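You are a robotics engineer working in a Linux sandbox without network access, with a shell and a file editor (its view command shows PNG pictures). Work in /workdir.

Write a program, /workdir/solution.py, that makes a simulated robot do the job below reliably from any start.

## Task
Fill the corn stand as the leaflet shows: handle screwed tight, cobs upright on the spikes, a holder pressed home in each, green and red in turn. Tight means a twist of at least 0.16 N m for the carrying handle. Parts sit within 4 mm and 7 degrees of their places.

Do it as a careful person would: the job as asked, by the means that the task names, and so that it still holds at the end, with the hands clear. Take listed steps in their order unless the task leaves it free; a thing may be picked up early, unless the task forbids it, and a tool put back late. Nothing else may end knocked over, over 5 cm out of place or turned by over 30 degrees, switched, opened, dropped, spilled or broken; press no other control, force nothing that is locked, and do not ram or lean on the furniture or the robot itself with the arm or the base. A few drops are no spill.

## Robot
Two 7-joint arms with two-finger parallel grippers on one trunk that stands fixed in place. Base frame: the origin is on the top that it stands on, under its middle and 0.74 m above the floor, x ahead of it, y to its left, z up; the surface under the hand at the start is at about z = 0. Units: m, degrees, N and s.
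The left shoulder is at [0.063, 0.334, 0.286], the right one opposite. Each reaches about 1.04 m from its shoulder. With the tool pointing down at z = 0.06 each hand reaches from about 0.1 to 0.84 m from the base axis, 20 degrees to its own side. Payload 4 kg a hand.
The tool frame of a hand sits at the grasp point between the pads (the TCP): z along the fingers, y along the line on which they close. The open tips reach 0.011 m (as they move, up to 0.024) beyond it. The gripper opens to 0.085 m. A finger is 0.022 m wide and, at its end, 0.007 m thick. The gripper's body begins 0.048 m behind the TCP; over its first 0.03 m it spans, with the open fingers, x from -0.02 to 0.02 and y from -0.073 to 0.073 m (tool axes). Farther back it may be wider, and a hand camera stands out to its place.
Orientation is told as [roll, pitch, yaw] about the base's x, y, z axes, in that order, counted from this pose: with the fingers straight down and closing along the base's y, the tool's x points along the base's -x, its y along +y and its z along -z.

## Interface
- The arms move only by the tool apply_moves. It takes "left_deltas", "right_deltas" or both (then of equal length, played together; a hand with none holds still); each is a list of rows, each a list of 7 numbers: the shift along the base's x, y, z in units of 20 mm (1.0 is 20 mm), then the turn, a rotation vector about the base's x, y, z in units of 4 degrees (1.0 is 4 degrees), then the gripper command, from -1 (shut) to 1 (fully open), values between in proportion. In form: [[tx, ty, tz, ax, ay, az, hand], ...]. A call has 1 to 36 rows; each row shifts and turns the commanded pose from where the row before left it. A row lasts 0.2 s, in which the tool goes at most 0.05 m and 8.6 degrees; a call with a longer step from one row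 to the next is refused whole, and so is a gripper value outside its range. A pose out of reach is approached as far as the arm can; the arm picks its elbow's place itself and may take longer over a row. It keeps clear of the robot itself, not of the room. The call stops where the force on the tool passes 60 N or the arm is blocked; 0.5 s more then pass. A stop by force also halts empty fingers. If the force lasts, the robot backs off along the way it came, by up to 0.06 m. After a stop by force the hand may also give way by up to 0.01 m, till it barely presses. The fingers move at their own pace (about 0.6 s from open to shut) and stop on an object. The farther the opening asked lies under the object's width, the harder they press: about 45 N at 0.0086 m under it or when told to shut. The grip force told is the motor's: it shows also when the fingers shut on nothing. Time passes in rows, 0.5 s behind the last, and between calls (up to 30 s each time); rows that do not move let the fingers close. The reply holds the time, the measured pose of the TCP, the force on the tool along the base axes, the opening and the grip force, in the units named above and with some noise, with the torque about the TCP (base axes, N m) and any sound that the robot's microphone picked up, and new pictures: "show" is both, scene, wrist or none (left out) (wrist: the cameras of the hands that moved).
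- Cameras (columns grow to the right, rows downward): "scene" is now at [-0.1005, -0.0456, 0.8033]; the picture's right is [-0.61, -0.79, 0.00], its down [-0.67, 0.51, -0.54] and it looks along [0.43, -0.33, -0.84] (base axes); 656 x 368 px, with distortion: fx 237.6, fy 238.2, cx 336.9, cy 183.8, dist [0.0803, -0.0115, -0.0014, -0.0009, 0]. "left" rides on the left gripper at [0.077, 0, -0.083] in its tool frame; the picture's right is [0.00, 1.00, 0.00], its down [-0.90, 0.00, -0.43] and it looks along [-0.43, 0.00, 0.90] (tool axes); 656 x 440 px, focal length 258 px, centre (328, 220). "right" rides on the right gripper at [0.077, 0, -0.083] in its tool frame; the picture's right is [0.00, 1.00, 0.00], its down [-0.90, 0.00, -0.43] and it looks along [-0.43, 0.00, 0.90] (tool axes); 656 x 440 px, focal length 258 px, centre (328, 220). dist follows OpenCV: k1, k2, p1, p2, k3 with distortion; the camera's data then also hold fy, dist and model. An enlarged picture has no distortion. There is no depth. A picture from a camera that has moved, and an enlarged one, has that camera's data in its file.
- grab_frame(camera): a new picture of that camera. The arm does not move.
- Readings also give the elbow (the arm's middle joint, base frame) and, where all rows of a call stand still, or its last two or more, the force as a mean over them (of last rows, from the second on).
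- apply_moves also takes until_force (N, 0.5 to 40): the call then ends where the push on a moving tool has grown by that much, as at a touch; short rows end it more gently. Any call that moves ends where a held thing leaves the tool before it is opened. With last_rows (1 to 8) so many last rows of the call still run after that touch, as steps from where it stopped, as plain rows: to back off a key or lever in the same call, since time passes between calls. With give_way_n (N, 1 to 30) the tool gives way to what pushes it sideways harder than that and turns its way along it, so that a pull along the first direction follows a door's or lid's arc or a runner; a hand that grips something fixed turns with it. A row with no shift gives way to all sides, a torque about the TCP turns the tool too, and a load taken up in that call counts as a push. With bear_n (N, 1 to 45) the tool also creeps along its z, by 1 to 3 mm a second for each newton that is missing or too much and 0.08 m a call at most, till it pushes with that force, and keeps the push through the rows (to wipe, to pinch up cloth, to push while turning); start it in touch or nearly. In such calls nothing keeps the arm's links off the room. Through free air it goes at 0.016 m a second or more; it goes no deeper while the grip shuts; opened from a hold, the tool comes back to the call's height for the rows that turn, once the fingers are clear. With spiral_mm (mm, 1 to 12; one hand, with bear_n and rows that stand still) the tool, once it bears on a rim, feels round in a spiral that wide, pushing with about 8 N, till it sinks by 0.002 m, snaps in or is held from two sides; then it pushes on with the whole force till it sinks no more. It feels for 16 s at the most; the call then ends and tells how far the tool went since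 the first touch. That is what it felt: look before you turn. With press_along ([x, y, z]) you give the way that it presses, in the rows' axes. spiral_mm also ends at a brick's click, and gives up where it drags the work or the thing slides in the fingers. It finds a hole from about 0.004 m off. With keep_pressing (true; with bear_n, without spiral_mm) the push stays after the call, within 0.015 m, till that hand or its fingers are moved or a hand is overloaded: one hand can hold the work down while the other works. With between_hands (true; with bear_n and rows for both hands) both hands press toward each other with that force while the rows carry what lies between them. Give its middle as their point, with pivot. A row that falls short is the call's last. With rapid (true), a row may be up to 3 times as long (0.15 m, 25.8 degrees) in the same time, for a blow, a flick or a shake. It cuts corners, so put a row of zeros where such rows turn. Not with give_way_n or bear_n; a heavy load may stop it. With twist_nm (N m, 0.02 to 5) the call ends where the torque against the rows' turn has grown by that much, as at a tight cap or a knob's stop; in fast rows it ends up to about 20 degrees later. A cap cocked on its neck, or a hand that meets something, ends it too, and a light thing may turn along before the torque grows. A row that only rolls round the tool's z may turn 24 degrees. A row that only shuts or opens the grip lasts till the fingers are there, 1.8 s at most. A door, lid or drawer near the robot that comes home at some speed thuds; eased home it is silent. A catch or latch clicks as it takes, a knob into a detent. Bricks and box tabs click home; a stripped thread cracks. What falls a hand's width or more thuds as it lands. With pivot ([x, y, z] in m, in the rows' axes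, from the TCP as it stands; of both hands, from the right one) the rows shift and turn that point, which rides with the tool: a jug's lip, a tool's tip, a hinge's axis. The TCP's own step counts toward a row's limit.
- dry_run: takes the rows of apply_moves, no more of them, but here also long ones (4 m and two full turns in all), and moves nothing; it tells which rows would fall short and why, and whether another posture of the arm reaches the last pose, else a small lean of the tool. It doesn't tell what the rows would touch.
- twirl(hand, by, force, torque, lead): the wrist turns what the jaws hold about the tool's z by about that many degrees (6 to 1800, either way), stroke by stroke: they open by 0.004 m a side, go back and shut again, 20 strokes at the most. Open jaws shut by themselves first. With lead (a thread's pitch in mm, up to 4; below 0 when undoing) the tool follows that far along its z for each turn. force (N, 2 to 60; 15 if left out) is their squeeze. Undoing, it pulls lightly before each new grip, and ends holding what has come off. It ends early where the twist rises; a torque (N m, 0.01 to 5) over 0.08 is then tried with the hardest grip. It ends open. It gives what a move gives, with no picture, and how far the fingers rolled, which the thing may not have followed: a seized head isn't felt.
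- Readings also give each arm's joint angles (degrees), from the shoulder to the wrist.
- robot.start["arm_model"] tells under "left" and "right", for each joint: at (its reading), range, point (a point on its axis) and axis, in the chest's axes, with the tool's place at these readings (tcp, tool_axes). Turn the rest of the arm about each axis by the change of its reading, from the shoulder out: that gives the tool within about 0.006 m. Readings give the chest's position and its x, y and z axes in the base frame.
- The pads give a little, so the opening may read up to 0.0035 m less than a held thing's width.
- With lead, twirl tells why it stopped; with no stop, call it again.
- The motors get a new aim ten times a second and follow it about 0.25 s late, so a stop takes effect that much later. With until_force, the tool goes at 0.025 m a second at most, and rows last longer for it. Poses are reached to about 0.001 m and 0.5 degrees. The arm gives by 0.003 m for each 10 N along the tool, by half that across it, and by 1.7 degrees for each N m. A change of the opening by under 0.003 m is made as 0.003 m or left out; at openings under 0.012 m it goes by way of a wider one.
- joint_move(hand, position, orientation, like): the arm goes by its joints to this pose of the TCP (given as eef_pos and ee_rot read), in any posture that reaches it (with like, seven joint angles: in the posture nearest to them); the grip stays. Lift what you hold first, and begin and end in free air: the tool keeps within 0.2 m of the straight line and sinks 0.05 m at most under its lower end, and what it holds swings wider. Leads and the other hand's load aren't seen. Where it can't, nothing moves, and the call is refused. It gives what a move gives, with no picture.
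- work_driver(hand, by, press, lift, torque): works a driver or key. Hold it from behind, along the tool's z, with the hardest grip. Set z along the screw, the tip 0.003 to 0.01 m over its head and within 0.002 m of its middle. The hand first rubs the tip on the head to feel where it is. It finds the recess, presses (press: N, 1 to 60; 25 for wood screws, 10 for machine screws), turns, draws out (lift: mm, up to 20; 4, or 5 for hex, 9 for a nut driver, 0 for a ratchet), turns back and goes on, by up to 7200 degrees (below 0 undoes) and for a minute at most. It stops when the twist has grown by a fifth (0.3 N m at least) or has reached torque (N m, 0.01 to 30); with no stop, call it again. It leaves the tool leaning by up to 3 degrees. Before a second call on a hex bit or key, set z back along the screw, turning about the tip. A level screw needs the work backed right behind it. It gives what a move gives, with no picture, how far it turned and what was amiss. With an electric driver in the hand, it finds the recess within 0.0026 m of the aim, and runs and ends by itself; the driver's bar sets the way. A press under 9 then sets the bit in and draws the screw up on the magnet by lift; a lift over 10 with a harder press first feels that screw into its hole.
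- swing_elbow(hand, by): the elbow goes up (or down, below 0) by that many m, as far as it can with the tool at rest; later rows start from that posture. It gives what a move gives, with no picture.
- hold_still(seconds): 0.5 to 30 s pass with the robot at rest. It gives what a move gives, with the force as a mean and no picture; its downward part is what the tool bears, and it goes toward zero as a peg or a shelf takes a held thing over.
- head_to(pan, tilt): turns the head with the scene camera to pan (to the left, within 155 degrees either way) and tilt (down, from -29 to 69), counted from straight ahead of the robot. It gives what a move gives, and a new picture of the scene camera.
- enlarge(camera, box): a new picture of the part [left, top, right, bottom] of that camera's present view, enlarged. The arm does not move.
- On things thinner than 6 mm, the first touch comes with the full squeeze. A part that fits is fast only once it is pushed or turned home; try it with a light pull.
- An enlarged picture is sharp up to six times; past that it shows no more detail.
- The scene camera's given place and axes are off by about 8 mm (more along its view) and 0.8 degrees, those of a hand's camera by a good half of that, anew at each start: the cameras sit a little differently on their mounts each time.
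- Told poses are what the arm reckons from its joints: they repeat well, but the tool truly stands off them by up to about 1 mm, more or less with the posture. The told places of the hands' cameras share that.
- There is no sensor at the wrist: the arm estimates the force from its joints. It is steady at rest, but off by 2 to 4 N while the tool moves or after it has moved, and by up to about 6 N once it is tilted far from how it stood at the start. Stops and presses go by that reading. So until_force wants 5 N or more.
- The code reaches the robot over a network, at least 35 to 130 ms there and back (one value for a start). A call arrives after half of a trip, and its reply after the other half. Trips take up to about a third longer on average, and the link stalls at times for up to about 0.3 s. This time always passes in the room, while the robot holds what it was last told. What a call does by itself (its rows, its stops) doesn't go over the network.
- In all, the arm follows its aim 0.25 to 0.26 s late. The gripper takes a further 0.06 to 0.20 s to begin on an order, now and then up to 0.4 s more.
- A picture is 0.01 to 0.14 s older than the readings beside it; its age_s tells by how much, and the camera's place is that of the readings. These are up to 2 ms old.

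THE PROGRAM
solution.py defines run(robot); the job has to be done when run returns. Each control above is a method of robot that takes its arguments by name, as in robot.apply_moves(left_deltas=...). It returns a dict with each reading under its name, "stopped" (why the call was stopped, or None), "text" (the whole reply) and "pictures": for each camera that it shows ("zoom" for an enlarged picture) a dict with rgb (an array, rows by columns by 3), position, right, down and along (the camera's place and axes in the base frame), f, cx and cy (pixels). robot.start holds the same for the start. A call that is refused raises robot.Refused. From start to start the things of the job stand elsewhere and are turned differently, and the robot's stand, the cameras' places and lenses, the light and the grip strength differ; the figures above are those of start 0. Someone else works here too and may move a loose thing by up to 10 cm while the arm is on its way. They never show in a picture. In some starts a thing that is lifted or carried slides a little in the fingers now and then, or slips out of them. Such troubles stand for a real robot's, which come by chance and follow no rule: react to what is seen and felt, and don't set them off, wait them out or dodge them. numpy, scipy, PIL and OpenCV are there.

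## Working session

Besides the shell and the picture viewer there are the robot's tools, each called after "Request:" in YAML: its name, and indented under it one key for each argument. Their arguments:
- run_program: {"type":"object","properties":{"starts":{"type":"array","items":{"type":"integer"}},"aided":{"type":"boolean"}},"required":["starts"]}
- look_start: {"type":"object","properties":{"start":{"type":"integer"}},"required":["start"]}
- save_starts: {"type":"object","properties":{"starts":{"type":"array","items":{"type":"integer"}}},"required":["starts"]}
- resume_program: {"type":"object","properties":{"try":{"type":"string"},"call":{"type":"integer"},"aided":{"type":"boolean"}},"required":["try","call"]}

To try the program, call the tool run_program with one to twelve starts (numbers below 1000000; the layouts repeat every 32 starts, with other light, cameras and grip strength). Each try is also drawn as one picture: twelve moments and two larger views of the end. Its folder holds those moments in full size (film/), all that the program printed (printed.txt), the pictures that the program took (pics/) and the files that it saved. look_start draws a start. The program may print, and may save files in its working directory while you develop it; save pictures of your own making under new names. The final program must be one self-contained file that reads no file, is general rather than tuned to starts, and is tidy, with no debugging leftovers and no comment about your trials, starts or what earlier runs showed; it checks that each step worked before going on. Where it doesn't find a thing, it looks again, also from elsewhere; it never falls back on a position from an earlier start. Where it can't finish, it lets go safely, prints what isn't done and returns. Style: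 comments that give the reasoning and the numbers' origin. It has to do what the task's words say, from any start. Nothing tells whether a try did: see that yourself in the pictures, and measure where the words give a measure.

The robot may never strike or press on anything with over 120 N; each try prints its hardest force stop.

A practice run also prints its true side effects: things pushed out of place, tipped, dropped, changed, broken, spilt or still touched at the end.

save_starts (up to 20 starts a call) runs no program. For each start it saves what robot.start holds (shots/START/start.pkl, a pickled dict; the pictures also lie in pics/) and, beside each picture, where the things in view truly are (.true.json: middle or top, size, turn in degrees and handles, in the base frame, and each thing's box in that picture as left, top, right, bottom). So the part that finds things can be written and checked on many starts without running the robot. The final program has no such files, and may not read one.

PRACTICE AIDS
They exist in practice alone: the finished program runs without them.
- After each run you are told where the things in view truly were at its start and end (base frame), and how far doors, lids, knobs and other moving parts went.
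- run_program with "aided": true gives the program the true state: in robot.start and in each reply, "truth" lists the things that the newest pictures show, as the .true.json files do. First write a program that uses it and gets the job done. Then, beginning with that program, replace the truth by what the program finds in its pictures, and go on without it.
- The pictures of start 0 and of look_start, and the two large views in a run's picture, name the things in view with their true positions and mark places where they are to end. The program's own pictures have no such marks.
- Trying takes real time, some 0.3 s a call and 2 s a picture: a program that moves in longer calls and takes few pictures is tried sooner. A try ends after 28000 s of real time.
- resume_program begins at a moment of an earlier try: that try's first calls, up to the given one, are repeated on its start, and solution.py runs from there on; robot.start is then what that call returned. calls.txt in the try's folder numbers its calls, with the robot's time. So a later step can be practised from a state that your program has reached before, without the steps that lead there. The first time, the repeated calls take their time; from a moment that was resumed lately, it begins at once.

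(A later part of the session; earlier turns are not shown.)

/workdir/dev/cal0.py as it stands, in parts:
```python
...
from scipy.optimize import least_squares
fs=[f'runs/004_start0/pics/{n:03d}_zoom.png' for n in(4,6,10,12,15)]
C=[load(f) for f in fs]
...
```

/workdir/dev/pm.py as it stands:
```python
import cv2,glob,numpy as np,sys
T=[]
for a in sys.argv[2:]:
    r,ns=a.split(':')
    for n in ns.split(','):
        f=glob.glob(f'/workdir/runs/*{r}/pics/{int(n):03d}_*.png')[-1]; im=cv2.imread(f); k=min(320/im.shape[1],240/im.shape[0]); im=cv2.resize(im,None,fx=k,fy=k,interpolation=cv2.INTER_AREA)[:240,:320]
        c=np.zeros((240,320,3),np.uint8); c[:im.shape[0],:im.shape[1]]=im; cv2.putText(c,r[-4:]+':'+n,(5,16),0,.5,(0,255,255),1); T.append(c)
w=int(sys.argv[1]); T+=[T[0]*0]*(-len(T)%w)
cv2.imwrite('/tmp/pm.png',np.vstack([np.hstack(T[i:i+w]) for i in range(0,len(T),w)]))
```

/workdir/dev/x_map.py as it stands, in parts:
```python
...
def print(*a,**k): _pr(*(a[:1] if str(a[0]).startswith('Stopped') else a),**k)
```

Request:
run_program:
  starts: [3020,3021,3022,3023,3024,3025,3026,3027,3028,3029,3030,3031]
  aided: false

```text
start 3020: the program ran to its end; ended at 1324 s after 553 calls; force stops 0; side effects: none; picture: runs/039_start3020/film.png
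truly, at the start (base frame, m): corn stand middle [0.282, -0.373, 0.02], turned -90.0 degrees; corn cob middle [0.276, -0.06, 0.038], turned -88.0 degrees; corn cob middle [0.278, -0.128, 0.038], turned -48.0 degrees; corn cob middle [0.28, -0.196, 0.038], turned -8.0 degrees; corn cob middle [0.358, -0.058, 0.038], turned 32.0 degrees; corn cob middle [0.362, -0.194, 0.038], turned 72.0 degrees; corn cob middle [0.44, -0.055, 0.038], turned 112.0 degrees; corn cob middle [0.442, -0.123, 0.038], turned 152.0 degrees; corn cob middle [0.444, -0.191, 0.038], turned -168.0 degrees; carrying handle middle [0.37, -0.61, 0.101], turned 90.0 degrees; green corn holder middle [0.324, -0.754, 0.01], turned 5.0 degrees; green corn holder middle [0.152, -0.738, 0.01], turned 152.0 degrees; green corn holder middle [0.455, -0.545, 0.01], turned 129.0 degrees; green corn holder middle [0.488, -0.715, 0.01], turned -45.0 degrees; red corn holder middle [0.442, -0.413, 0.01], turned 170.0 degrees; red corn holder middle [0.451, -0.629, 0.01], turned -164.0 degrees
truly, at the end (base frame, m): corn stand middle [0.282, -0.373, 0.02], turned -90.0 degrees; corn cob middle [0.338, -0.318, 0.042], turned -88.0 degrees; corn cob middle [0.283, -0.295, 0.042], turned -78.0 degrees; corn cob middle [0.338, -0.429, 0.042], turned -83.0 degrees; corn cob middle [0.361, -0.373, 0.042], turned -18.0 degrees; corn cob middle [0.281, -0.452, 0.042], turned 16.0 degrees; corn cob middle [0.227, -0.428, 0.042], turned 82.0 degrees; corn cob middle [0.228, -0.318, 0.042], turned 132.0 degrees; corn cob middle [0.205, -0.374, 0.042], turned 167.0 degrees; carrying handle middle [0.282, -0.373, 0.093], turned 102.0 degrees; green corn holder middle [0.283, -0.295, 0.085], turned 129.0 degrees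; green corn holder middle [0.282, -0.451, 0.085], turned -143.0 degrees; green corn holder middle [0.361, -0.373, 0.085], turned 91.0 degrees; green corn holder middle [0.205, -0.374, 0.085], turned -129.0 degrees; red corn holder middle [0.227, -0.428, 0.085], turned -139.0 degrees; red corn holder middle [0.338, -0.318, 0.085], turned 124.0 degrees
Done: the handle is tight, and all cobs and holders show in their places.

start 3021: the program ran to its end; ended at 1114 s after 522 calls; force stops 0; side effects: none; picture: runs/039_start3021/film.png
truly, at the start (base frame, m): corn stand middle [0.308, -0.568, 0.02], turned -92.0 degrees; corn cob middle [0.272, -0.243, 0.038], turned -94.0 degrees; corn cob middle [0.267, -0.311, 0.038], turned -54.0 degrees; corn cob middle [0.261, -0.379, 0.038], turned -14.0 degrees; corn cob middle [0.354, -0.249, 0.038], turned 26.0 degrees; corn cob middle [0.343, -0.385, 0.038], turned 66.0 degrees; corn cob middle [0.435, -0.256, 0.038], turned 106.0 degrees; corn cob middle [0.43, -0.323, 0.038], turned 146.0 degrees; corn cob middle [0.425, -0.391, 0.038], turned -174.0 degrees; carrying handle middle [0.37, -0.81, 0.101], turned 90.0 degrees; green corn holder middle [0.486, -0.613, 0.01], turned -48.0 degrees; green corn holder middle [0.459, -0.781, 0.01], turned 131.0 degrees; green corn holder middle [0.14, -0.644, 0.01], turned -170.0 degrees; green corn holder middle [0.092, -0.795, 0.01], turned 171.0 degrees; red corn holder middle [0.502, -0.907, 0.01], turned -58.0 degrees; red corn holder middle [0.485, -0.722, 0.01], turned 143.0 degrees
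truly, at the end (base frame, m): corn stand middle [0.309, -0.569, 0.02], turned -92.0 degrees; corn cob middle [0.366, -0.516, 0.042], turned -129.0 degrees; corn cob middle [0.362, -0.627, 0.042], turned -160.0 degrees; corn cob middle [0.388, -0.572, 0.042], turned -39.0 degrees; corn cob middle [0.231, -0.567, 0.042], turned 21.0 degrees; corn cob middle [0.307, -0.648, 0.042], turned 60.0 degrees; corn cob middle [0.256, -0.513, 0.042], turned 61.0 degrees; corn cob middle [0.312, -0.491, 0.042], turned 96.0 degrees; corn cob middle [0.252, -0.623, 0.042], turned -145.0 degrees; carrying handle middle [0.309, -0.569, 0.093], turned 149.0 degrees; green corn holder middle [0.307, -0.648, 0.085], turned -121.0 degrees; green corn holder middle [0.388, -0.572, 0.085], turned 86.0 degrees; green corn holder middle [0.312, -0.491, 0.085], turned 89.0 degrees; green corn holder middle [0.231, -0.567, 0.085], turned -157.0 degrees; red corn holder middle [0.366, -0.516, 0.085], turned 88.0 degrees; red corn holder middle [0.362, -0.627, 0.085], turned -129.0 degrees
Done: the handle is tight, and all cobs and holders show in their places.

start 3022: the program ran to its end; ended at 1255 s after 530 calls; force stops 0; side effects: none; picture: runs/039_start3022/film.png
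truly, at the start (base frame, m): corn stand middle [0.31, -0.57, 0.02], turned -90.0 degrees; corn cob middle [0.191, -0.255, 0.038], turned -90.0 degrees; corn cob middle [0.192, -0.323, 0.038], turned -50.0 degrees; corn cob middle [0.192, -0.391, 0.038], turned -10.0 degrees; corn cob middle [0.273, -0.254, 0.038], turned 30.0 degrees; corn cob middle [0.274, -0.39, 0.038], turned 70.0 degrees; corn cob middle [0.355, -0.254, 0.038], turned 110.0 degrees; corn cob middle [0.356, -0.322, 0.038], turned 150.0 degrees; corn cob middle [0.356, -0.39, 0.038], turned -170.0 degrees; carrying handle middle [0.343, -0.807, 0.101], turned 88.0 degrees; green corn holder middle [0.368, -0.973, 0.01], turned -150.0 degrees; green corn holder middle [0.264, -0.99, 0.01], turned -179.0 degrees; green corn holder middle [0.129, -0.577, 0.01], turned 177.0 degrees; green corn holder middle [0.463, -0.677, 0.01], turned -15.0 degrees; red corn holder middle [0.071, -0.602, 0.01], turned -143.0 degrees; red corn holder middle [0.093, -0.866, 0.01], turned -16.0 degrees
truly, at the end (base frame, m): corn stand middle [0.31, -0.57, 0.02], turned -90.0 degrees; corn cob middle [0.366, -0.515, 0.042], turned -125.0 degrees; corn cob middle [0.366, -0.626, 0.042], turned -95.0 degrees; corn cob middle [0.389, -0.57, 0.042], turned 26.0 degrees; corn cob middle [0.255, -0.625, 0.042], turned -10.0 degrees; corn cob middle [0.309, -0.649, 0.042], turned 101.0 degrees; corn cob middle [0.255, -0.515, 0.042], turned 66.0 degrees; corn cob middle [0.31, -0.492, 0.042], turned 100.0 degrees; corn cob middle [0.233, -0.57, 0.042], turned -175.0 degrees; carrying handle middle [0.31, -0.57, 0.093], turned 70.0 degrees; green corn holder middle [0.389, -0.57, 0.085], turned 42.0 degrees; green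 corn holder middle [0.31, -0.492, 0.085], turned 72.0 degrees; green corn holder middle [0.233, -0.57, 0.085], turned -179.0 degrees; green corn holder middle [0.309, -0.649, 0.085], turned -138.0 degrees; red corn holder middle [0.255, -0.625, 0.085], turned -171.0 degrees; red corn holder middle [0.366, -0.626, 0.085], turned -140.0 degrees
Done: the handle is tight, and all cobs and holders show in their places.

start 3023: the program ran to its end; ended at 1213 s after 549 calls; force stops 0; side effects: none; picture: runs/039_start3023/film.png
truly, at the start (base frame, m): corn stand middle [0.31, -0.37, 0.02], turned -90.0 degrees; corn cob middle [0.252, -0.049, 0.038], turned -95.0 degrees; corn cob middle [0.245, -0.117, 0.038], turned -55.0 degrees; corn cob middle [0.239, -0.184, 0.038], turned -15.0 degrees; corn cob middle [0.333, -0.057, 0.038], turned 25.0 degrees; corn cob middle [0.32, -0.192, 0.038], turned 65.0 degrees; corn cob middle [0.415, -0.065, 0.038], turned 105.0 degrees; corn cob middle [0.408, -0.132, 0.038], turned 145.0 degrees; corn cob middle [0.402, -0.2, 0.038], turned -175.0 degrees; carrying handle middle [0.37, -0.61, 0.101], turned 90.0 degrees; green corn holder middle [0.139, -0.537, 0.01], turned -39.0 degrees; green corn holder middle [0.477, -0.423, 0.01], turned -90.0 degrees; green corn holder middle [0.198, -0.617, 0.01], turned 78.0 degrees; green corn holder middle [0.123, -0.647, 0.01], turned -94.0 degrees; red corn holder middle [0.493, -0.676, 0.01], turned -79.0 degrees; red corn holder middle [0.214, -0.674, 0.01], turned -156.0 degrees
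truly, at the end (base frame, m): corn stand middle [0.31, -0.37, 0.02], turned -90.0 degrees; corn cob middle [0.232, -0.369, 0.042], turned 44.0 degrees; corn cob middle [0.254, -0.314, 0.042], turned -105.0 degrees; corn cob middle [0.364, -0.426, 0.042], turned -136.0 degrees; corn cob middle [0.309, -0.448, 0.042], turned -26.0 degrees; corn cob middle [0.388, -0.37, 0.042], turned -1.0 degrees; corn cob middle [0.255, -0.425, 0.042], turned 124.0 degrees; corn cob middle [0.31, -0.291, 0.042], turned 170.0 degrees; corn cob middle [0.366, -0.314, 0.042], turned -175.0 degrees; carrying handle middle [0.31, -0.37, 0.093], turned 158.0 degrees; green corn holder middle [0.309, -0.448, 0.085], turned -136.0 degrees; green corn holder middle [0.31, -0.291, 0.085], turned 111.0 degrees; green corn holder middle [0.388, -0.37, 0.085], turned 93.0 degrees; green corn holder middle [0.232, -0.369, 0.085], turned 89.0 degrees; red corn holder middle [0.254, -0.314, 0.085], turned 120.0 degrees; red corn holder middle [0.366, -0.314, 0.085], turned 88.0 degrees
Trouble: the hand met something on its way down
Done: the handle is tight, and all cobs and holders show in their places.

start 3024: the program ran to its end; ended at 1215 s after 536 calls; force stops 0; side effects: none; picture: runs/039_start3024/film.png
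truly, at the start (base frame, m): corn stand middle [0.31, -0.37, 0.02], turned -90.0 degrees; corn cob middle [0.267, -0.041, 0.038], turned -91.0 degrees; corn cob middle [0.266, -0.109, 0.038], turned -51.0 degrees; corn cob middle [0.265, -0.177, 0.038], turned -11.0 degrees; corn cob middle [0.349, -0.042, 0.038], turned 29.0 degrees; corn cob middle [0.347, -0.178, 0.038], turned 69.0 degrees; corn cob middle [0.431, -0.044, 0.038], turned 109.0 degrees; corn cob middle [0.43, -0.112, 0.038], turned 149.0 degrees; corn cob middle [0.429, -0.18, 0.038], turned -171.0 degrees; carrying handle middle [0.37, -0.61, 0.101], turned 90.0 degrees; green corn holder middle [0.316, -0.769, 0.01], turned -172.0 degrees; green corn holder middle [0.454, -0.566, 0.01], turned -30.0 degrees; red corn holder middle [0.26, -0.756, 0.01], turned -99.0 degrees; red corn holder middle [0.166, -0.33, 0.01], turned 153.0 degrees; red corn holder middle [0.498, -0.667, 0.01], turned 152.0 degrees; holder block middle [0.315, -0.61, 0.018], turned -90.0 degrees
truly, at the end (base frame, m): corn stand middle [0.31, -0.37, 0.02], turned -90.0 degrees; corn cob middle [0.232, -0.369, 0.042], turned -121.0 degrees; corn cob middle [0.31, -0.447, 0.042], turned -136.0 degrees; corn cob middle [0.366, -0.425, 0.042], turned -101.0 degrees; corn cob middle [0.366, -0.314, 0.042], turned 14.0 degrees; corn cob middle [0.256, -0.314, 0.042], turned -176.0 degrees; corn cob middle [0.255, -0.424, 0.042], turned 94.0 degrees; corn cob middle [0.389, -0.369, 0.042], turned 79.0 degrees; corn cob middle [0.311, -0.291, 0.042], turned 119.0 degrees; carrying handle middle [0.31, -0.37, 0.093], turned 103.0 degrees; green corn holder middle [0.31, -0.447, 0.085], turned -60.0 degrees; green corn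 holder middle [0.389, -0.369, 0.085], turned 74.0 degrees; green corn holder middle [0.232, -0.369, 0.085], turned -101.0 degrees; green corn holder middle [0.311, -0.291, 0.085], turned 111.0 degrees; red corn holder middle [0.366, -0.425, 0.085], turned 51.0 degrees; red corn holder middle [0.367, -0.314, 0.085], turned 70.0 degrees
Done: the handle is tight, and all cobs and holders show in their places.

start 3025: the program ran to its end; ended at 1408 s after 622 calls; force stops 0; side effects: none; picture: runs/039_start3025/film.png
truly, at the start (base frame, m): corn stand middle [0.31, -0.37, 0.02], turned -90.0 degrees; corn cob middle [0.225, -0.054, 0.038], turned -87.0 degrees; corn cob middle [0.229, -0.122, 0.038], turned -47.0 degrees; corn cob middle [0.232, -0.19, 0.038], turned -7.0 degrees; corn cob middle [0.307, -0.05, 0.038], turned 33.0 degrees; corn cob middle [0.314, -0.186, 0.038], turned 73.0 degrees; corn cob middle [0.389, -0.046, 0.038], turned 113.0 degrees; corn cob middle [0.392, -0.114, 0.038], turned 153.0 degrees; corn cob middle [0.396, -0.182, 0.038], turned -167.0 degrees; carrying handle middle [0.37, -0.61, 0.101], turned 90.0 degrees; green corn holder middle [0.424, -0.524, 0.01], turned 172.0 degrees; green corn holder middle [0.464, -0.434, 0.01], turned -116.0 degrees; green corn holder middle [0.063, -0.654, 0.01], turned -88.0 degrees; green corn holder middle [0.333, -0.77, 0.01], turned -170.0 degrees; red corn holder middle [0.477, -0.514, 0.01], turned 68.0 degrees; red corn holder middle [0.474, -0.605, 0.01], turned -174.0 degrees
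truly, at the end (base frame, m): corn stand middle [0.311, -0.37, 0.02], turned -90.0 degrees; corn cob middle [0.367, -0.315, 0.042], turned -133.0 degrees; corn cob middle [0.389, -0.37, 0.042], turned -142.0 degrees; corn cob middle [0.366, -0.426, 0.042], turned -132.0 degrees; corn cob middle [0.311, -0.292, 0.042], turned 58.0 degrees; corn cob middle [0.255, -0.426, 0.042], turned 35.0 degrees; corn cob middle [0.256, -0.315, 0.042], turned 48.0 degrees; corn cob middle [0.31, -0.449, 0.042], turned 97.0 degrees; corn cob middle [0.233, -0.371, 0.042], turned 168.0 degrees; carrying handle middle [0.311, -0.37, 0.093], turned 98.0 degrees; green corn holder middle [0.389, -0.37, 0.085], turned -52.0 degrees; green corn holder middle [0.31, -0.448, 0.085], turned -132.0 degrees; green corn holder middle [0.233, -0.371, 0.085], turned -101.0 degrees; green corn holder middle [0.311, -0.292, 0.085], turned 72.0 degrees; red corn holder middle [0.256, -0.426, 0.085], turned -140.0 degrees; red corn holder middle [0.367, -0.315, 0.085], turned 61.0 degrees
Trouble: the green part slipped out of the fingers
Trouble: the fingers shut on nothing
Done: the handle is tight, and all cobs and holders show in their places.

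start 3026: the program ran to its end; ended at 1634 s after 724 calls; force stops 0; side effects: none; picture: runs/039_start3026/film.png
truly, at the start (base frame, m): corn stand middle [0.31, -0.37, 0.02], turned -90.0 degrees; corn cob middle [0.231, -0.059, 0.038], turned -85.0 degrees; corn cob middle [0.237, -0.127, 0.038], turned -45.0 degrees; corn cob middle [0.243, -0.194, 0.038], turned -5.0 degrees; corn cob middle [0.313, -0.052, 0.038], turned 35.0 degrees; corn cob middle [0.324, -0.187, 0.038], turned 75.0 degrees; corn cob middle [0.394, -0.045, 0.038], turned 115.0 degrees; corn cob middle [0.4, -0.113, 0.038], turned 155.0 degrees; corn cob middle [0.406, -0.18, 0.038], turned -165.0 degrees; carrying handle middle [0.37, -0.61, 0.101], turned 90.0 degrees; green corn holder middle [0.473, -0.675, 0.01], turned -45.0 degrees; green corn holder middle [0.125, -0.72, 0.01], turned 135.0 degrees; green corn holder middle [0.464, -0.473, 0.01], turned -98.0 degrees; green corn holder middle [0.074, -0.566, 0.01], turned -147.0 degrees; red corn holder middle [0.277, -0.497, 0.01], turned -38.0 degrees; red corn holder middle [0.267, -0.787, 0.01], turned -79.0 degrees
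truly, at the end (base frame, m): corn stand middle [0.31, -0.37, 0.02], turned -90.0 degrees; corn cob middle [0.31, -0.449, 0.042], turned 179.0 degrees; corn cob middle [0.388, -0.37, 0.042], turned -140.0 degrees; corn cob middle [0.365, -0.426, 0.042], turned -125.0 degrees; corn cob middle [0.255, -0.314, 0.042], turned -75.0 degrees; corn cob middle [0.365, -0.315, 0.042], turned 75.0 degrees; corn cob middle [0.31, -0.293, 0.042], turned 60.0 degrees; corn cob middle [0.255, -0.426, 0.042], turned 139.0 degrees; corn cob middle [0.232, -0.369, 0.042], turned 170.0 degrees; carrying handle middle [0.31, -0.37, 0.093], turned 153.0 degrees; green corn holder middle [0.31, -0.449, 0.085], turned -138.0 degrees; green corn holder middle [0.125, -0.72, 0.01], turned 135.0 degrees; green corn holder middle [0.464, -0.473, 0.01], turned -98.0 degrees; green corn holder middle [0.232, -0.37, 0.085], turned 149.0 degrees; red corn holder middle [0.365, -0.426, 0.085], turned -128.0 degrees; red corn holder middle [0.255, -0.426, 0.085], turned -138.0 degrees
Trouble: the red part slipped out of the fingers
Trouble: the cob part slipped out of the fingers
Trouble: the red part slipped out of the fingers
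Trouble: the green part slipped out of the fingers
Trouble: found no grasp
Trouble: found no grasp
Trouble: found no grasp
Trouble: found no grasp
Trouble: found no grasp
Trouble: found no grasp
Trouble: found no grasp
Trouble: found no grasp
Trouble: found no grasp
Trouble: found no grasp
Stopped, as a step has failed ten times. Not done: green part on spike 1, red part on spike 2, green part on spike 3, red part on spike 4

start 3027: the program ran to its end; ended at 1141 s after 487 calls; force stops 0; side effects: none; picture: runs/039_start3027/film.png
truly, at the start (base frame, m): corn stand middle [0.31, -0.37, 0.02], turned -90.0 degrees; corn cob middle [0.202, -0.044, 0.038], turned -88.0 degrees; corn cob middle [0.204, -0.112, 0.038], turned -48.0 degrees; corn cob middle [0.206, -0.18, 0.038], turned -8.0 degrees; corn cob middle [0.284, -0.042, 0.038], turned 32.0 degrees; corn cob middle [0.288, -0.178, 0.038], turned 72.0 degrees; corn cob middle [0.366, -0.04, 0.038], turned 112.0 degrees; corn cob middle [0.368, -0.108, 0.038], turned 152.0 degrees; corn cob middle [0.369, -0.176, 0.038], turned -168.0 degrees; carrying handle middle [0.37, -0.61, 0.101], turned 90.0 degrees; green corn holder middle [0.141, -0.735, 0.01], turned -10.0 degrees; green corn holder middle [0.088, -0.447, 0.01], turned -111.0 degrees; green corn holder middle [0.477, -0.697, 0.01], turned -37.0 degrees; green corn holder middle [0.178, -0.542, 0.01], turned -44.0 degrees; red corn holder middle [0.444, -0.55, 0.01], turned -34.0 degrees; red corn holder middle [0.097, -0.575, 0.01], turned -171.0 degrees
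truly, at the end (base frame, m): corn stand middle [0.31, -0.37, 0.02], turned -90.0 degrees; corn cob middle [0.256, -0.315, 0.042], turned -153.0 degrees; corn cob middle [0.388, -0.371, 0.042], turned -143.0 degrees; corn cob middle [0.366, -0.426, 0.042], turned -9.0 degrees; corn cob middle [0.309, -0.449, 0.042], turned -24.0 degrees; corn cob middle [0.366, -0.315, 0.042], turned 72.0 degrees; corn cob middle [0.255, -0.425, 0.042], turned 117.0 degrees; corn cob middle [0.31, -0.292, 0.042], turned 177.0 degrees; corn cob middle [0.232, -0.371, 0.042], turned 166.0 degrees; carrying handle middle [0.31, -0.37, 0.093], turned 98.0 degrees; green corn holder middle [0.309, -0.449, 0.085], turned -132.0 degrees; green corn holder middle [0.232, -0.371, 0.085], turned -101.0 degrees; green corn holder middle [0.388, -0.371, 0.085], turned 72.0 degrees; green corn holder middle [0.31, -0.292, 0.085], turned 113.0 degrees; red corn holder middle [0.366, -0.426, 0.086], turned 51.0 degrees; red corn holder middle [0.366, -0.315, 0.085], turned 17.0 degrees
Done: the handle is tight, and all cobs and holders show in their places.

start 3028: the program ran to its end; ended at 1432 s after 580 calls; force stops 0; side effects: none; picture: runs/039_start3028/film.png
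truly, at the start (base frame, m): corn stand middle [0.31, -0.37, 0.02], turned -90.0 degrees; corn cob middle [0.263, -0.042, 0.038], turned -92.0 degrees; corn cob middle [0.26, -0.11, 0.038], turned -52.0 degrees; corn cob middle [0.257, -0.178, 0.038], turned -12.0 degrees; corn cob middle [0.345, -0.045, 0.038], turned 28.0 degrees; corn cob middle [0.339, -0.181, 0.038], turned 68.0 degrees; corn cob middle [0.426, -0.048, 0.038], turned 108.0 degrees; corn cob middle [0.424, -0.116, 0.038], turned 148.0 degrees; corn cob middle [0.421, -0.184, 0.038], turned -172.0 degrees; carrying handle middle [0.412, -0.61, 0.101], turned 91.0 degrees; green corn holder middle [0.16, -0.317, 0.01], turned -146.0 degrees; green corn holder middle [0.126, -0.755, 0.01], turned -108.0 degrees; green corn holder middle [0.207, -0.759, 0.01], turned 131.0 degrees; green corn holder middle [0.113, -0.619, 0.01], turned -178.0 degrees; red corn holder middle [0.474, -0.294, 0.01], turned 21.0 degrees; red corn holder middle [0.05, -0.529, 0.01], turned 105.0 degrees
truly, at the end (base frame, m): corn stand middle [0.283, -0.384, 0.02], turned -90.0 degrees; corn cob middle [0.205, -0.385, 0.042], turned 33.0 degrees; corn cob middle [0.228, -0.44, 0.042], turned 163.0 degrees; corn cob middle [0.338, -0.439, 0.042], turned -87.0 degrees; corn cob middle [0.337, -0.328, 0.042], turned 28.0 degrees; corn cob middle [0.361, -0.384, 0.042], turned 18.0 degrees; corn cob middle [0.282, -0.306, 0.042], turned -147.0 degrees; corn cob middle [0.227, -0.329, 0.042], turned 128.0 degrees; corn cob middle [0.284, -0.463, 0.042], turned 132.0 degrees; carrying handle middle [0.283, -0.384, 0.093], turned 173.0 degrees; green corn holder middle [0.205, -0.385, 0.085], turned 88.0 degrees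; green corn holder middle [0.361, -0.384, 0.085], turned -109.0 degrees; green corn holder middle [0.284, -0.463, 0.085], turned -139.0 degrees; green corn holder middle [0.282, -0.306, 0.085], turned 98.0 degrees; red corn holder middle [0.337, -0.328, 0.085], turned 76.0 degrees; red corn holder middle [0.228, -0.44, 0.085], turned -139.0 degrees
Done: the handle is tight, and all cobs and holders show in their places.

start 3029: the program ran to its end; ended at 1166 s after 530 calls; force stops 0; side effects: none; picture: runs/039_start3029/film.png
truly, at the start (base frame, m): corn stand middle [0.31, -0.57, 0.02], turned -90.0 degrees; corn cob middle [0.259, -0.239, 0.038], turned -90.0 degrees; corn cob middle [0.259, -0.307, 0.038], turned -50.0 degrees; corn cob middle [0.26, -0.375, 0.038], turned -10.0 degrees; corn cob middle [0.341, -0.239, 0.038], turned 30.0 degrees; corn cob middle [0.342, -0.375, 0.038], turned 70.0 degrees; corn cob middle [0.423, -0.238, 0.038], turned 110.0 degrees; corn cob middle [0.423, -0.306, 0.038], turned 150.0 degrees; corn cob middle [0.424, -0.374, 0.038], turned -170.0 degrees; carrying handle middle [0.37, -0.81, 0.101], turned 90.0 degrees; green corn holder middle [0.312, -0.975, 0.01], turned -13.0 degrees; green corn holder middle [0.461, -0.629, 0.01], turned 66.0 degrees; green corn holder middle [0.464, -0.841, 0.01], turned 166.0 degrees; green corn holder middle [0.086, -0.8, 0.01], turned -114.0 degrees; red corn holder middle [0.181, -0.81, 0.01], turned 130.0 degrees; red corn holder middle [0.139, -0.574, 0.01], turned -98.0 degrees
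truly, at the end (base frame, m): corn stand middle [0.31, -0.57, 0.02], turned -90.0 degrees; corn cob middle [0.364, -0.514, 0.042], turned -125.0 degrees; corn cob middle [0.365, -0.626, 0.042], turned -20.0 degrees; corn cob middle [0.388, -0.57, 0.042], turned -25.0 degrees; corn cob middle [0.254, -0.626, 0.042], turned -75.0 degrees; corn cob middle [0.309, -0.649, 0.042], turned -15.0 degrees; corn cob middle [0.254, -0.516, 0.042], turned 66.0 degrees; corn cob middle [0.231, -0.571, 0.042], turned 145.0 degrees; corn cob middle [0.309, -0.492, 0.042], turned -175.0 degrees; carrying handle middle [0.31, -0.57, 0.093], turned 63.0 degrees; green corn holder middle [0.309, -0.492, 0.085], turned 66.0 degrees; green corn holder middle [0.231, -0.571, 0.085], turned 170.0 degrees; green corn holder middle [0.309, -0.649, 0.085], turned -139.0 degrees; green corn holder middle [0.388, -0.57, 0.085], turned 157.0 degrees; red corn holder middle [0.254, -0.626, 0.085], turned -177.0 degrees; red corn holder middle [0.364, -0.514, 0.085], turned 104.0 degrees
Done: the handle is tight, and all cobs and holders show in their places.

start 3030: the program ran to its end; ended at 1366 s after 626 calls; force stops 0; side effects: none; picture: runs/039_start3030/film.png
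truly, at the start (base frame, m): corn stand middle [0.31, -0.37, 0.02], turned -90.0 degrees; corn cob middle [0.239, -0.054, 0.038], turned -85.0 degrees; corn cob middle [0.244, -0.122, 0.038], turned -45.0 degrees; corn cob middle [0.25, -0.189, 0.038], turned -5.0 degrees; corn cob middle [0.32, -0.047, 0.038], turned 35.0 degrees; corn cob middle [0.331, -0.183, 0.038], turned 75.0 degrees; corn cob middle [0.402, -0.04, 0.038], turned 115.0 degrees; corn cob middle [0.408, -0.108, 0.038], turned 155.0 degrees; corn cob middle [0.413, -0.176, 0.038], turned -165.0 degrees; carrying handle middle [0.37, -0.61, 0.101], turned 90.0 degrees; green corn holder middle [0.372, -0.753, 0.01], turned -134.0 degrees; green corn holder middle [0.467, -0.337, 0.01], turned -166.0 degrees; red corn holder middle [0.15, -0.65, 0.01], turned -129.0 degrees; red corn holder middle [0.472, -0.466, 0.01], turned 171.0 degrees; red corn holder middle [0.17, -0.739, 0.01], turned 85.0 degrees; red corn holder middle [0.465, -0.538, 0.01], turned -37.0 degrees
truly, at the end (base frame, m): corn stand middle [0.31, -0.37, 0.02], turned -90.0 degrees; corn cob middle [0.232, -0.371, 0.042], turned -111.0 degrees; corn cob middle [0.388, -0.371, 0.042], turned -140.0 degrees; corn cob middle [0.366, -0.426, 0.042], turned -109.0 degrees; corn cob middle [0.311, -0.293, 0.042], turned -51.0 degrees; corn cob middle [0.31, -0.449, 0.042], turned 10.0 degrees; corn cob middle [0.255, -0.316, 0.042], turned -150.0 degrees; corn cob middle [0.365, -0.315, 0.042], turned 158.0 degrees; corn cob middle [0.255, -0.426, 0.042], turned -180.0 degrees; carrying handle middle [0.31, -0.37, 0.093], turned 143.0 degrees; green corn holder middle [0.388, -0.371, 0.085], turned -92.0 degrees; green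 corn holder middle [0.232, -0.371, 0.085], turned -115.0 degrees; green corn holder middle [0.31, -0.449, 0.085], turned -132.0 degrees; red corn holder middle [0.15, -0.65, 0.01], turned -129.0 degrees; red corn holder middle [0.472, -0.466, 0.01], turned 171.0 degrees; red corn holder middle [0.17, -0.739, 0.01], turned 85.0 degrees
Trouble: the cob part slipped out of the fingers
Trouble: the green part slipped out of the fingers
Trouble: found no green part
Trouble: found no green part
Trouble: found no green part
Trouble: found no green part
Trouble: found no green part
Trouble: found no green part
Trouble: found no green part
Trouble: found no green part
Trouble: found no green part
Trouble: found no green part
Stopped, as a step has failed ten times. Not done: green part on spike 3, red part on spike 4, red part on spike 6, red part on spike 8

start 3031: the program ran to its end; ended at 1369 s after 570 calls; force stops 0; side effects: none; picture: runs/039_start3031/film.png
truly, at the start (base frame, m): corn stand middle [0.31, -0.37, 0.02], turned -90.0 degrees; corn cob middle [0.201, -0.044, 0.038], turned -90.0 degrees; corn cob middle [0.202, -0.112, 0.038], turned -50.0 degrees; corn cob middle [0.202, -0.18, 0.038], turned -10.0 degrees; corn cob middle [0.283, -0.044, 0.038], turned 30.0 degrees; corn cob middle [0.284, -0.18, 0.038], turned 70.0 degrees; corn cob middle [0.365, -0.043, 0.038], turned 110.0 degrees; corn cob middle [0.366, -0.111, 0.038], turned 150.0 degrees; corn cob middle [0.366, -0.179, 0.038], turned -170.0 degrees; carrying handle middle [0.37, -0.61, 0.101], turned 90.0 degrees; green corn holder middle [0.15, -0.447, 0.01], turned -43.0 degrees; green corn holder middle [0.122, -0.592, 0.01], turned -154.0 degrees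; green corn holder middle [0.193, -0.624, 0.01], turned -71.0 degrees; green corn holder middle [0.438, -0.708, 0.01], turned -177.0 degrees; red corn holder middle [0.125, -0.708, 0.01], turned 164.0 degrees; red corn holder middle [0.204, -0.526, 0.01], turned -62.0 degrees
truly, at the end (base frame, m): corn stand middle [0.31, -0.37, 0.02], turned -90.0 degrees; corn cob middle [0.255, -0.314, 0.042], turned -155.0 degrees; corn cob middle [0.387, -0.369, 0.042], turned -144.0 degrees; corn cob middle [0.364, -0.425, 0.042], turned -10.0 degrees; corn cob middle [0.31, -0.291, 0.042], turned 55.0 degrees; corn cob middle [0.364, -0.314, 0.042], turned 55.0 degrees; corn cob middle [0.309, -0.448, 0.042], turned 56.0 degrees; corn cob middle [0.254, -0.425, 0.042], turned 170.0 degrees; corn cob middle [0.232, -0.369, 0.042], turned 165.0 degrees; carrying handle middle [0.31, -0.37, 0.093], turned 153.0 degrees; green corn holder middle [0.387, -0.369, 0.085], turned 118.0 degrees; green corn holder middle [0.309, -0.447, 0.085], turned -139.0 degrees; green corn holder middle [0.232, -0.369, 0.085], turned 72.0 degrees; green corn holder middle [0.31, -0.291, 0.085], turned 129.0 degrees; red corn holder middle [0.254, -0.425, 0.085], turned -136.0 degrees; red corn holder middle [0.364, -0.314, 0.085], turned 115.0 degrees
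Done: the handle is tight, and all cobs and holders show in their places.
```

```bash
cd /workdir; for s in 3026 3030; do echo $s; ls runs/039_start$s/pics | grep png | sed 's/_right.png/R/; s/_zoom.png//; s/_.*png/x/' | tr '\n' ' ' | cut -c150-900; echo; done; python - <<'E'
import cv2,numpy as np
cv2.imwrite('/tmp/f.png',np.vstack([cv2.imread(f'/workdir/runs/039_start{s}/film.png')[600:] for s in (3026,3030)]))
E
```

```text
3026
9 101 106 114 115 130 136 145 159 162 170 181 184 194 197R 199R 202R 204R 206R 208R 210 212 214 216 219 221 223 226 235 244 247 255 266 270 278 290 293 300 312 315 323 334 337 345 357 360 373 374 389 393 404 407R 409R 411R 413R 415R 417R 419 422 436 447 448 463 466 477 480R 482R 484R 486R 488R 490R 492 496 508 513 520 536 541 554 568 569 587 591 594R 596R 598R 600R 603R 605R 607 611 614R 616R 618R 620R 622R 624R 626 630 634R 636R 638R 640R 642R 644R 646 648 650 652 654 656 658 662 665R 667R 669R 672R 674R 676R 678 682 685R 687R 689R 691R 693R 695R 697 702 705R 707R 709R 711R 713R 715R 717 721 724R 726R 728R 730R 732R 734R 736 741 744R 746R 748R 750R 752R 754R 756 760 763R 765R 767R 769R 771R 773R 775 

3030
5 117 119 121 123 129 137 152 155 168 181 185 193 203 206 214 225 229 239 251 254 262 273 276 285 296 299 308 319 323 334 335 351 354 364 365 381 384 398 401R 403R 405R 407R 410R 412R 414 418 429 430 446 449 464 477 478 495 499 502R 504R 506R 508R 510R 512R 514 519 522R 524R 526R 528R 530R 532R 534 538 541R 543R 545R 547R 549R 551R 554 558 561R 563R 565R 567R 569R 571R 573 577 580R 582R 584R 586R 589R 591R 593 597 600R 602R 604R 606R 608R 610R 612 616 620R 622R 624R 626R 628R 630R 632 636 639R 641R 643R 645R 647R 649R 652 656 660R 662R 664R 666R 668R 670R 672 
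```

View /tmp/f.png

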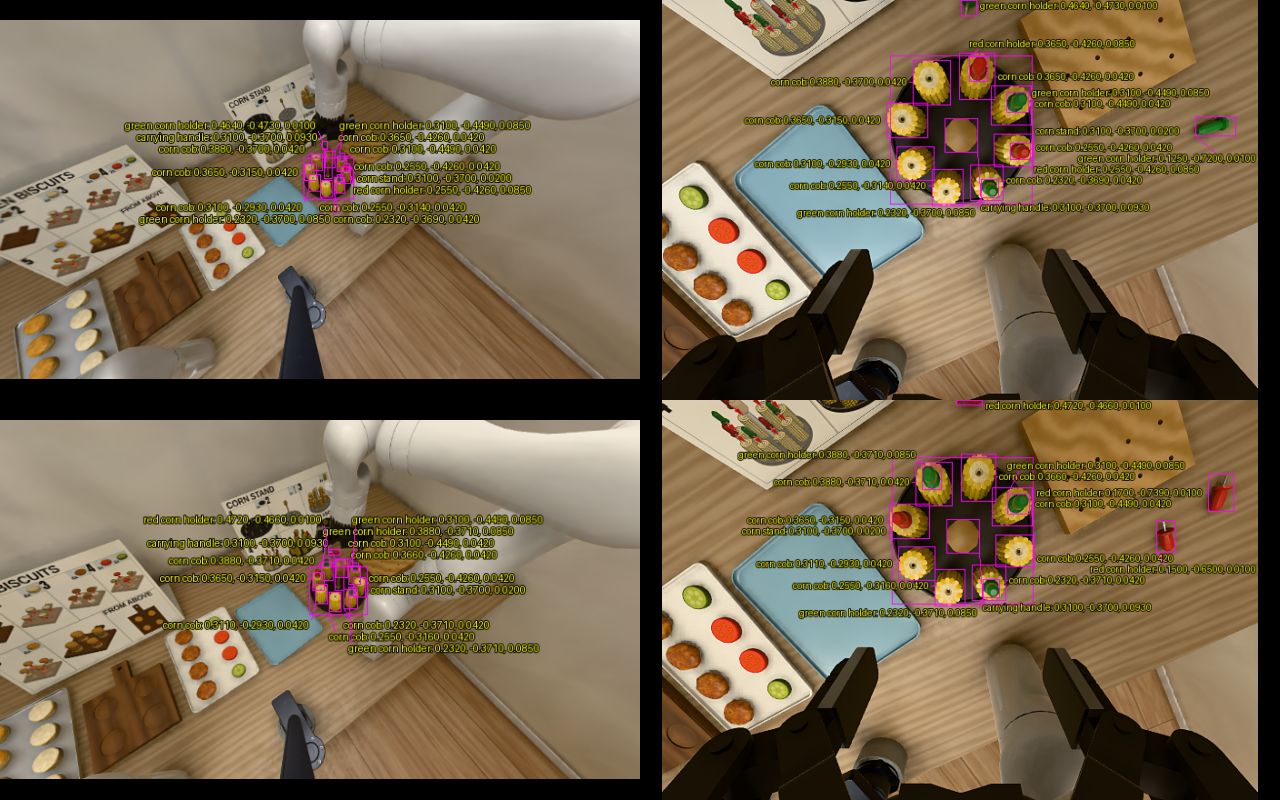

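```bash
cd /workdir; sed -i 's/320\/im.shape\[1\],240\/im.shape\[0\]/W\/im.shape[1],H\/im.shape[0]/; s/\[:240,:320\]/[:H,:W]/; s/(240,320,3)/(H,W,3)/; s/^T=\[\]/T=[]; W=1312\/\/int(sys.argv[1]); H=W*440\/\/656/' dev/pm.py; python dev/pm.py 2 3026:596,598,600,603 3030:504,506,508,510
```

```text
(no output)
```

View /tmp/pm.png

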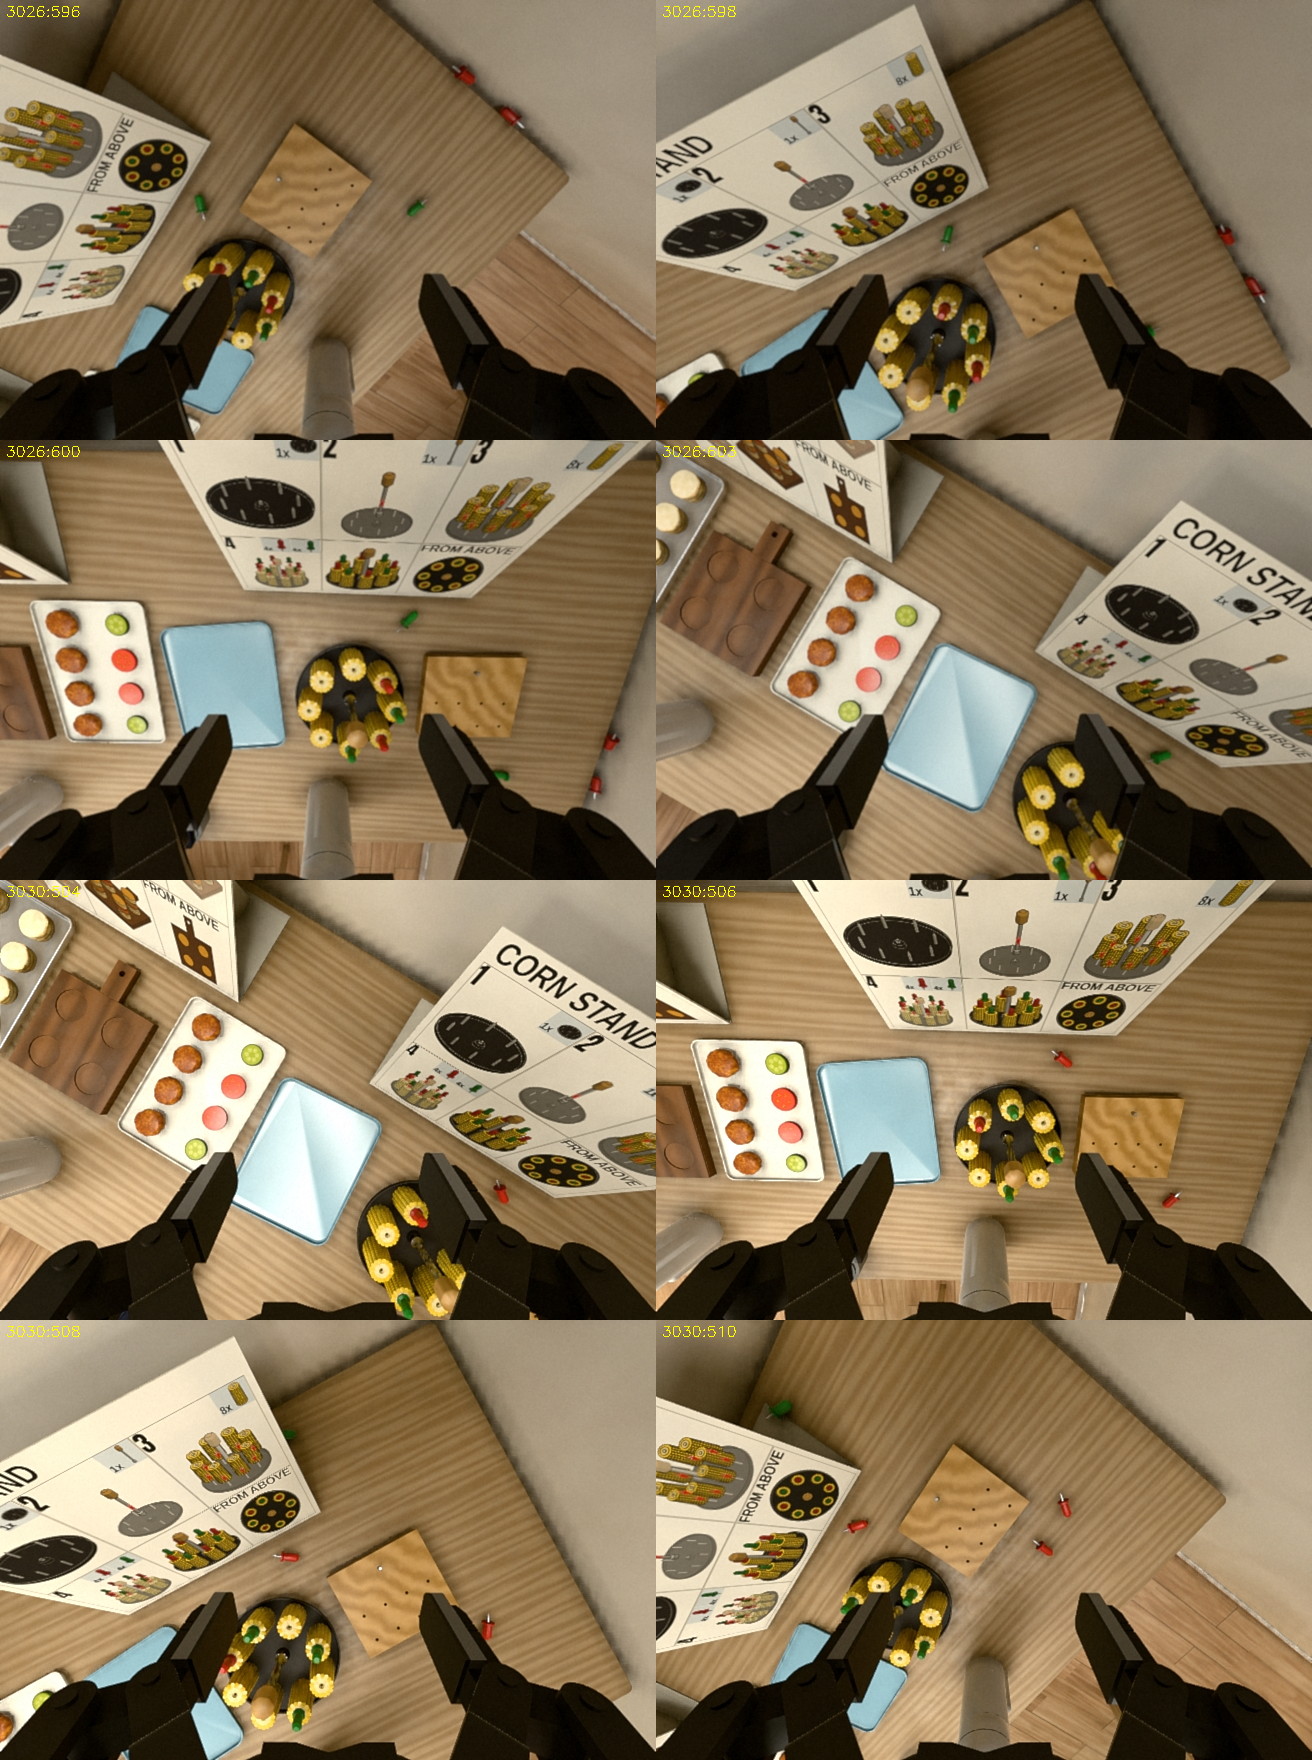

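```bash
cd /workdir; python - <<'E'
import glob
ab={'apply_moves':'a','joint_move':'J','enlarge':'E','grab_frame':'G','twirl':'T'}
for d in sorted(glob.glob('runs/03[89]_*')):
    tr=[l[9:].strip() for l in open(d+'/printed.txt') if l.startswith('Trouble')]
    C=[l.split() for l in open(d+'/calls.txt')]; C=[(int(c[0]),float(c[1]),ab.get(c[3],'?')) for c in C if c[0].isdigit()]
    G=[i for i,c in enumerate(C) if c[2]=='G']; firsts=[g for g in G if not any(0<g-h<8 for h in G)][1:]
    for t,g in zip(tr,firsts):
        if 'slipped' in t: print(d[-4:],t[4:9],C[g-17][0],' '.join('%s%.1f'%(C[i][2],C[i][1]-C[i-1][1]) for i in range(g-17,g-1)))
E
python dev/pm.py 4 3026:184,194,466,477,569,587,591,646,648,650,652,654 3030:464,477,478,495
```

```text
3008 cob p 100 J5.2 J4.0 J4.1 E0.1 a1.1 a3.4 a2.8 a1.6 a1.4 a1.0 a2.2 J4.4 J4.2 J3.8 E0.0 a1.5
3013 green 520 a2.5 a1.0 a2.2 a1.7 J5.8 E0.0 a1.1 a3.6 a2.5 a1.2 a2.4 a1.0 a2.2 J2.9 E0.0 a1.5
3014 green 377 E0.1 a1.6 J3.4 J1.2 E0.1 a1.0 a3.5 a2.6 a1.1 a2.2 J1.4 a1.4 a2.2 J3.7 E0.1 a1.6
3014 red p 522 J4.2 J3.9 E0.0 a1.7 J3.0 E0.1 a0.8 a3.6 a2.5 a1.0 a1.3 a0.9 a2.2 J2.8 E0.0 a1.5
3018 red p 418 J4.5 J3.7 E0.1 a1.7 J3.4 E0.0 a1.0 a3.6 a2.5 a1.2 a2.0 a1.2 a2.1 J3.2 E0.0 a1.5
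3025 green 45 E0.0 a6.8 J15.6 E0.0 a0.9 a3.6 a2.5 a1.7 a2.2 J3.6 J2.0 a1.0 a1.8 J3.4 E0.1 a1.4
3026 red p 39 E0.1 a5.4 J10.3 E0.0 J15.9 a3.3 a2.8 a1.6 a2.2 J3.9 J1.1 a0.9 a2.2 J3.5 E0.0 a1.5
3026 cob p 149 J1.4 J1.4 E0.0 a3.0 J2.8 E0.1 a1.1 a3.4 a2.7 a1.7 a2.2 a1.6 a2.2 J2.5 E0.1 a1.3
3026 red p 346 E0.0 a1.5 J2.7 J2.6 E0.1 a0.9 a3.3 a2.6 a1.1 a2.2 J2.7 a1.0 a1.5 J4.3 E0.1 a1.7
3026 green 415 J4.0 E0.1 a1.9 J4.2 E0.0 a1.1 a3.6 a2.5 a1.2 a2.1 J3.0 a1.0 a2.2 J4.1 E0.0 a1.5
3030 cob p 61 a7.2 J4.0 J4.1 J4.1 E0.1 a1.1 a3.4 a2.8 a1.7 a1.5 a1.0 a2.2 J4.5 J4.1 E0.1 a1.6
3030 green 343 J3.1 E0.1 a1.0 a3.4 a2.6 a1.4 a2.2 J3.0 J4.2 J2.3 a1.2 a1.2 J6.2 J3.8 E0.1 a1.6
```

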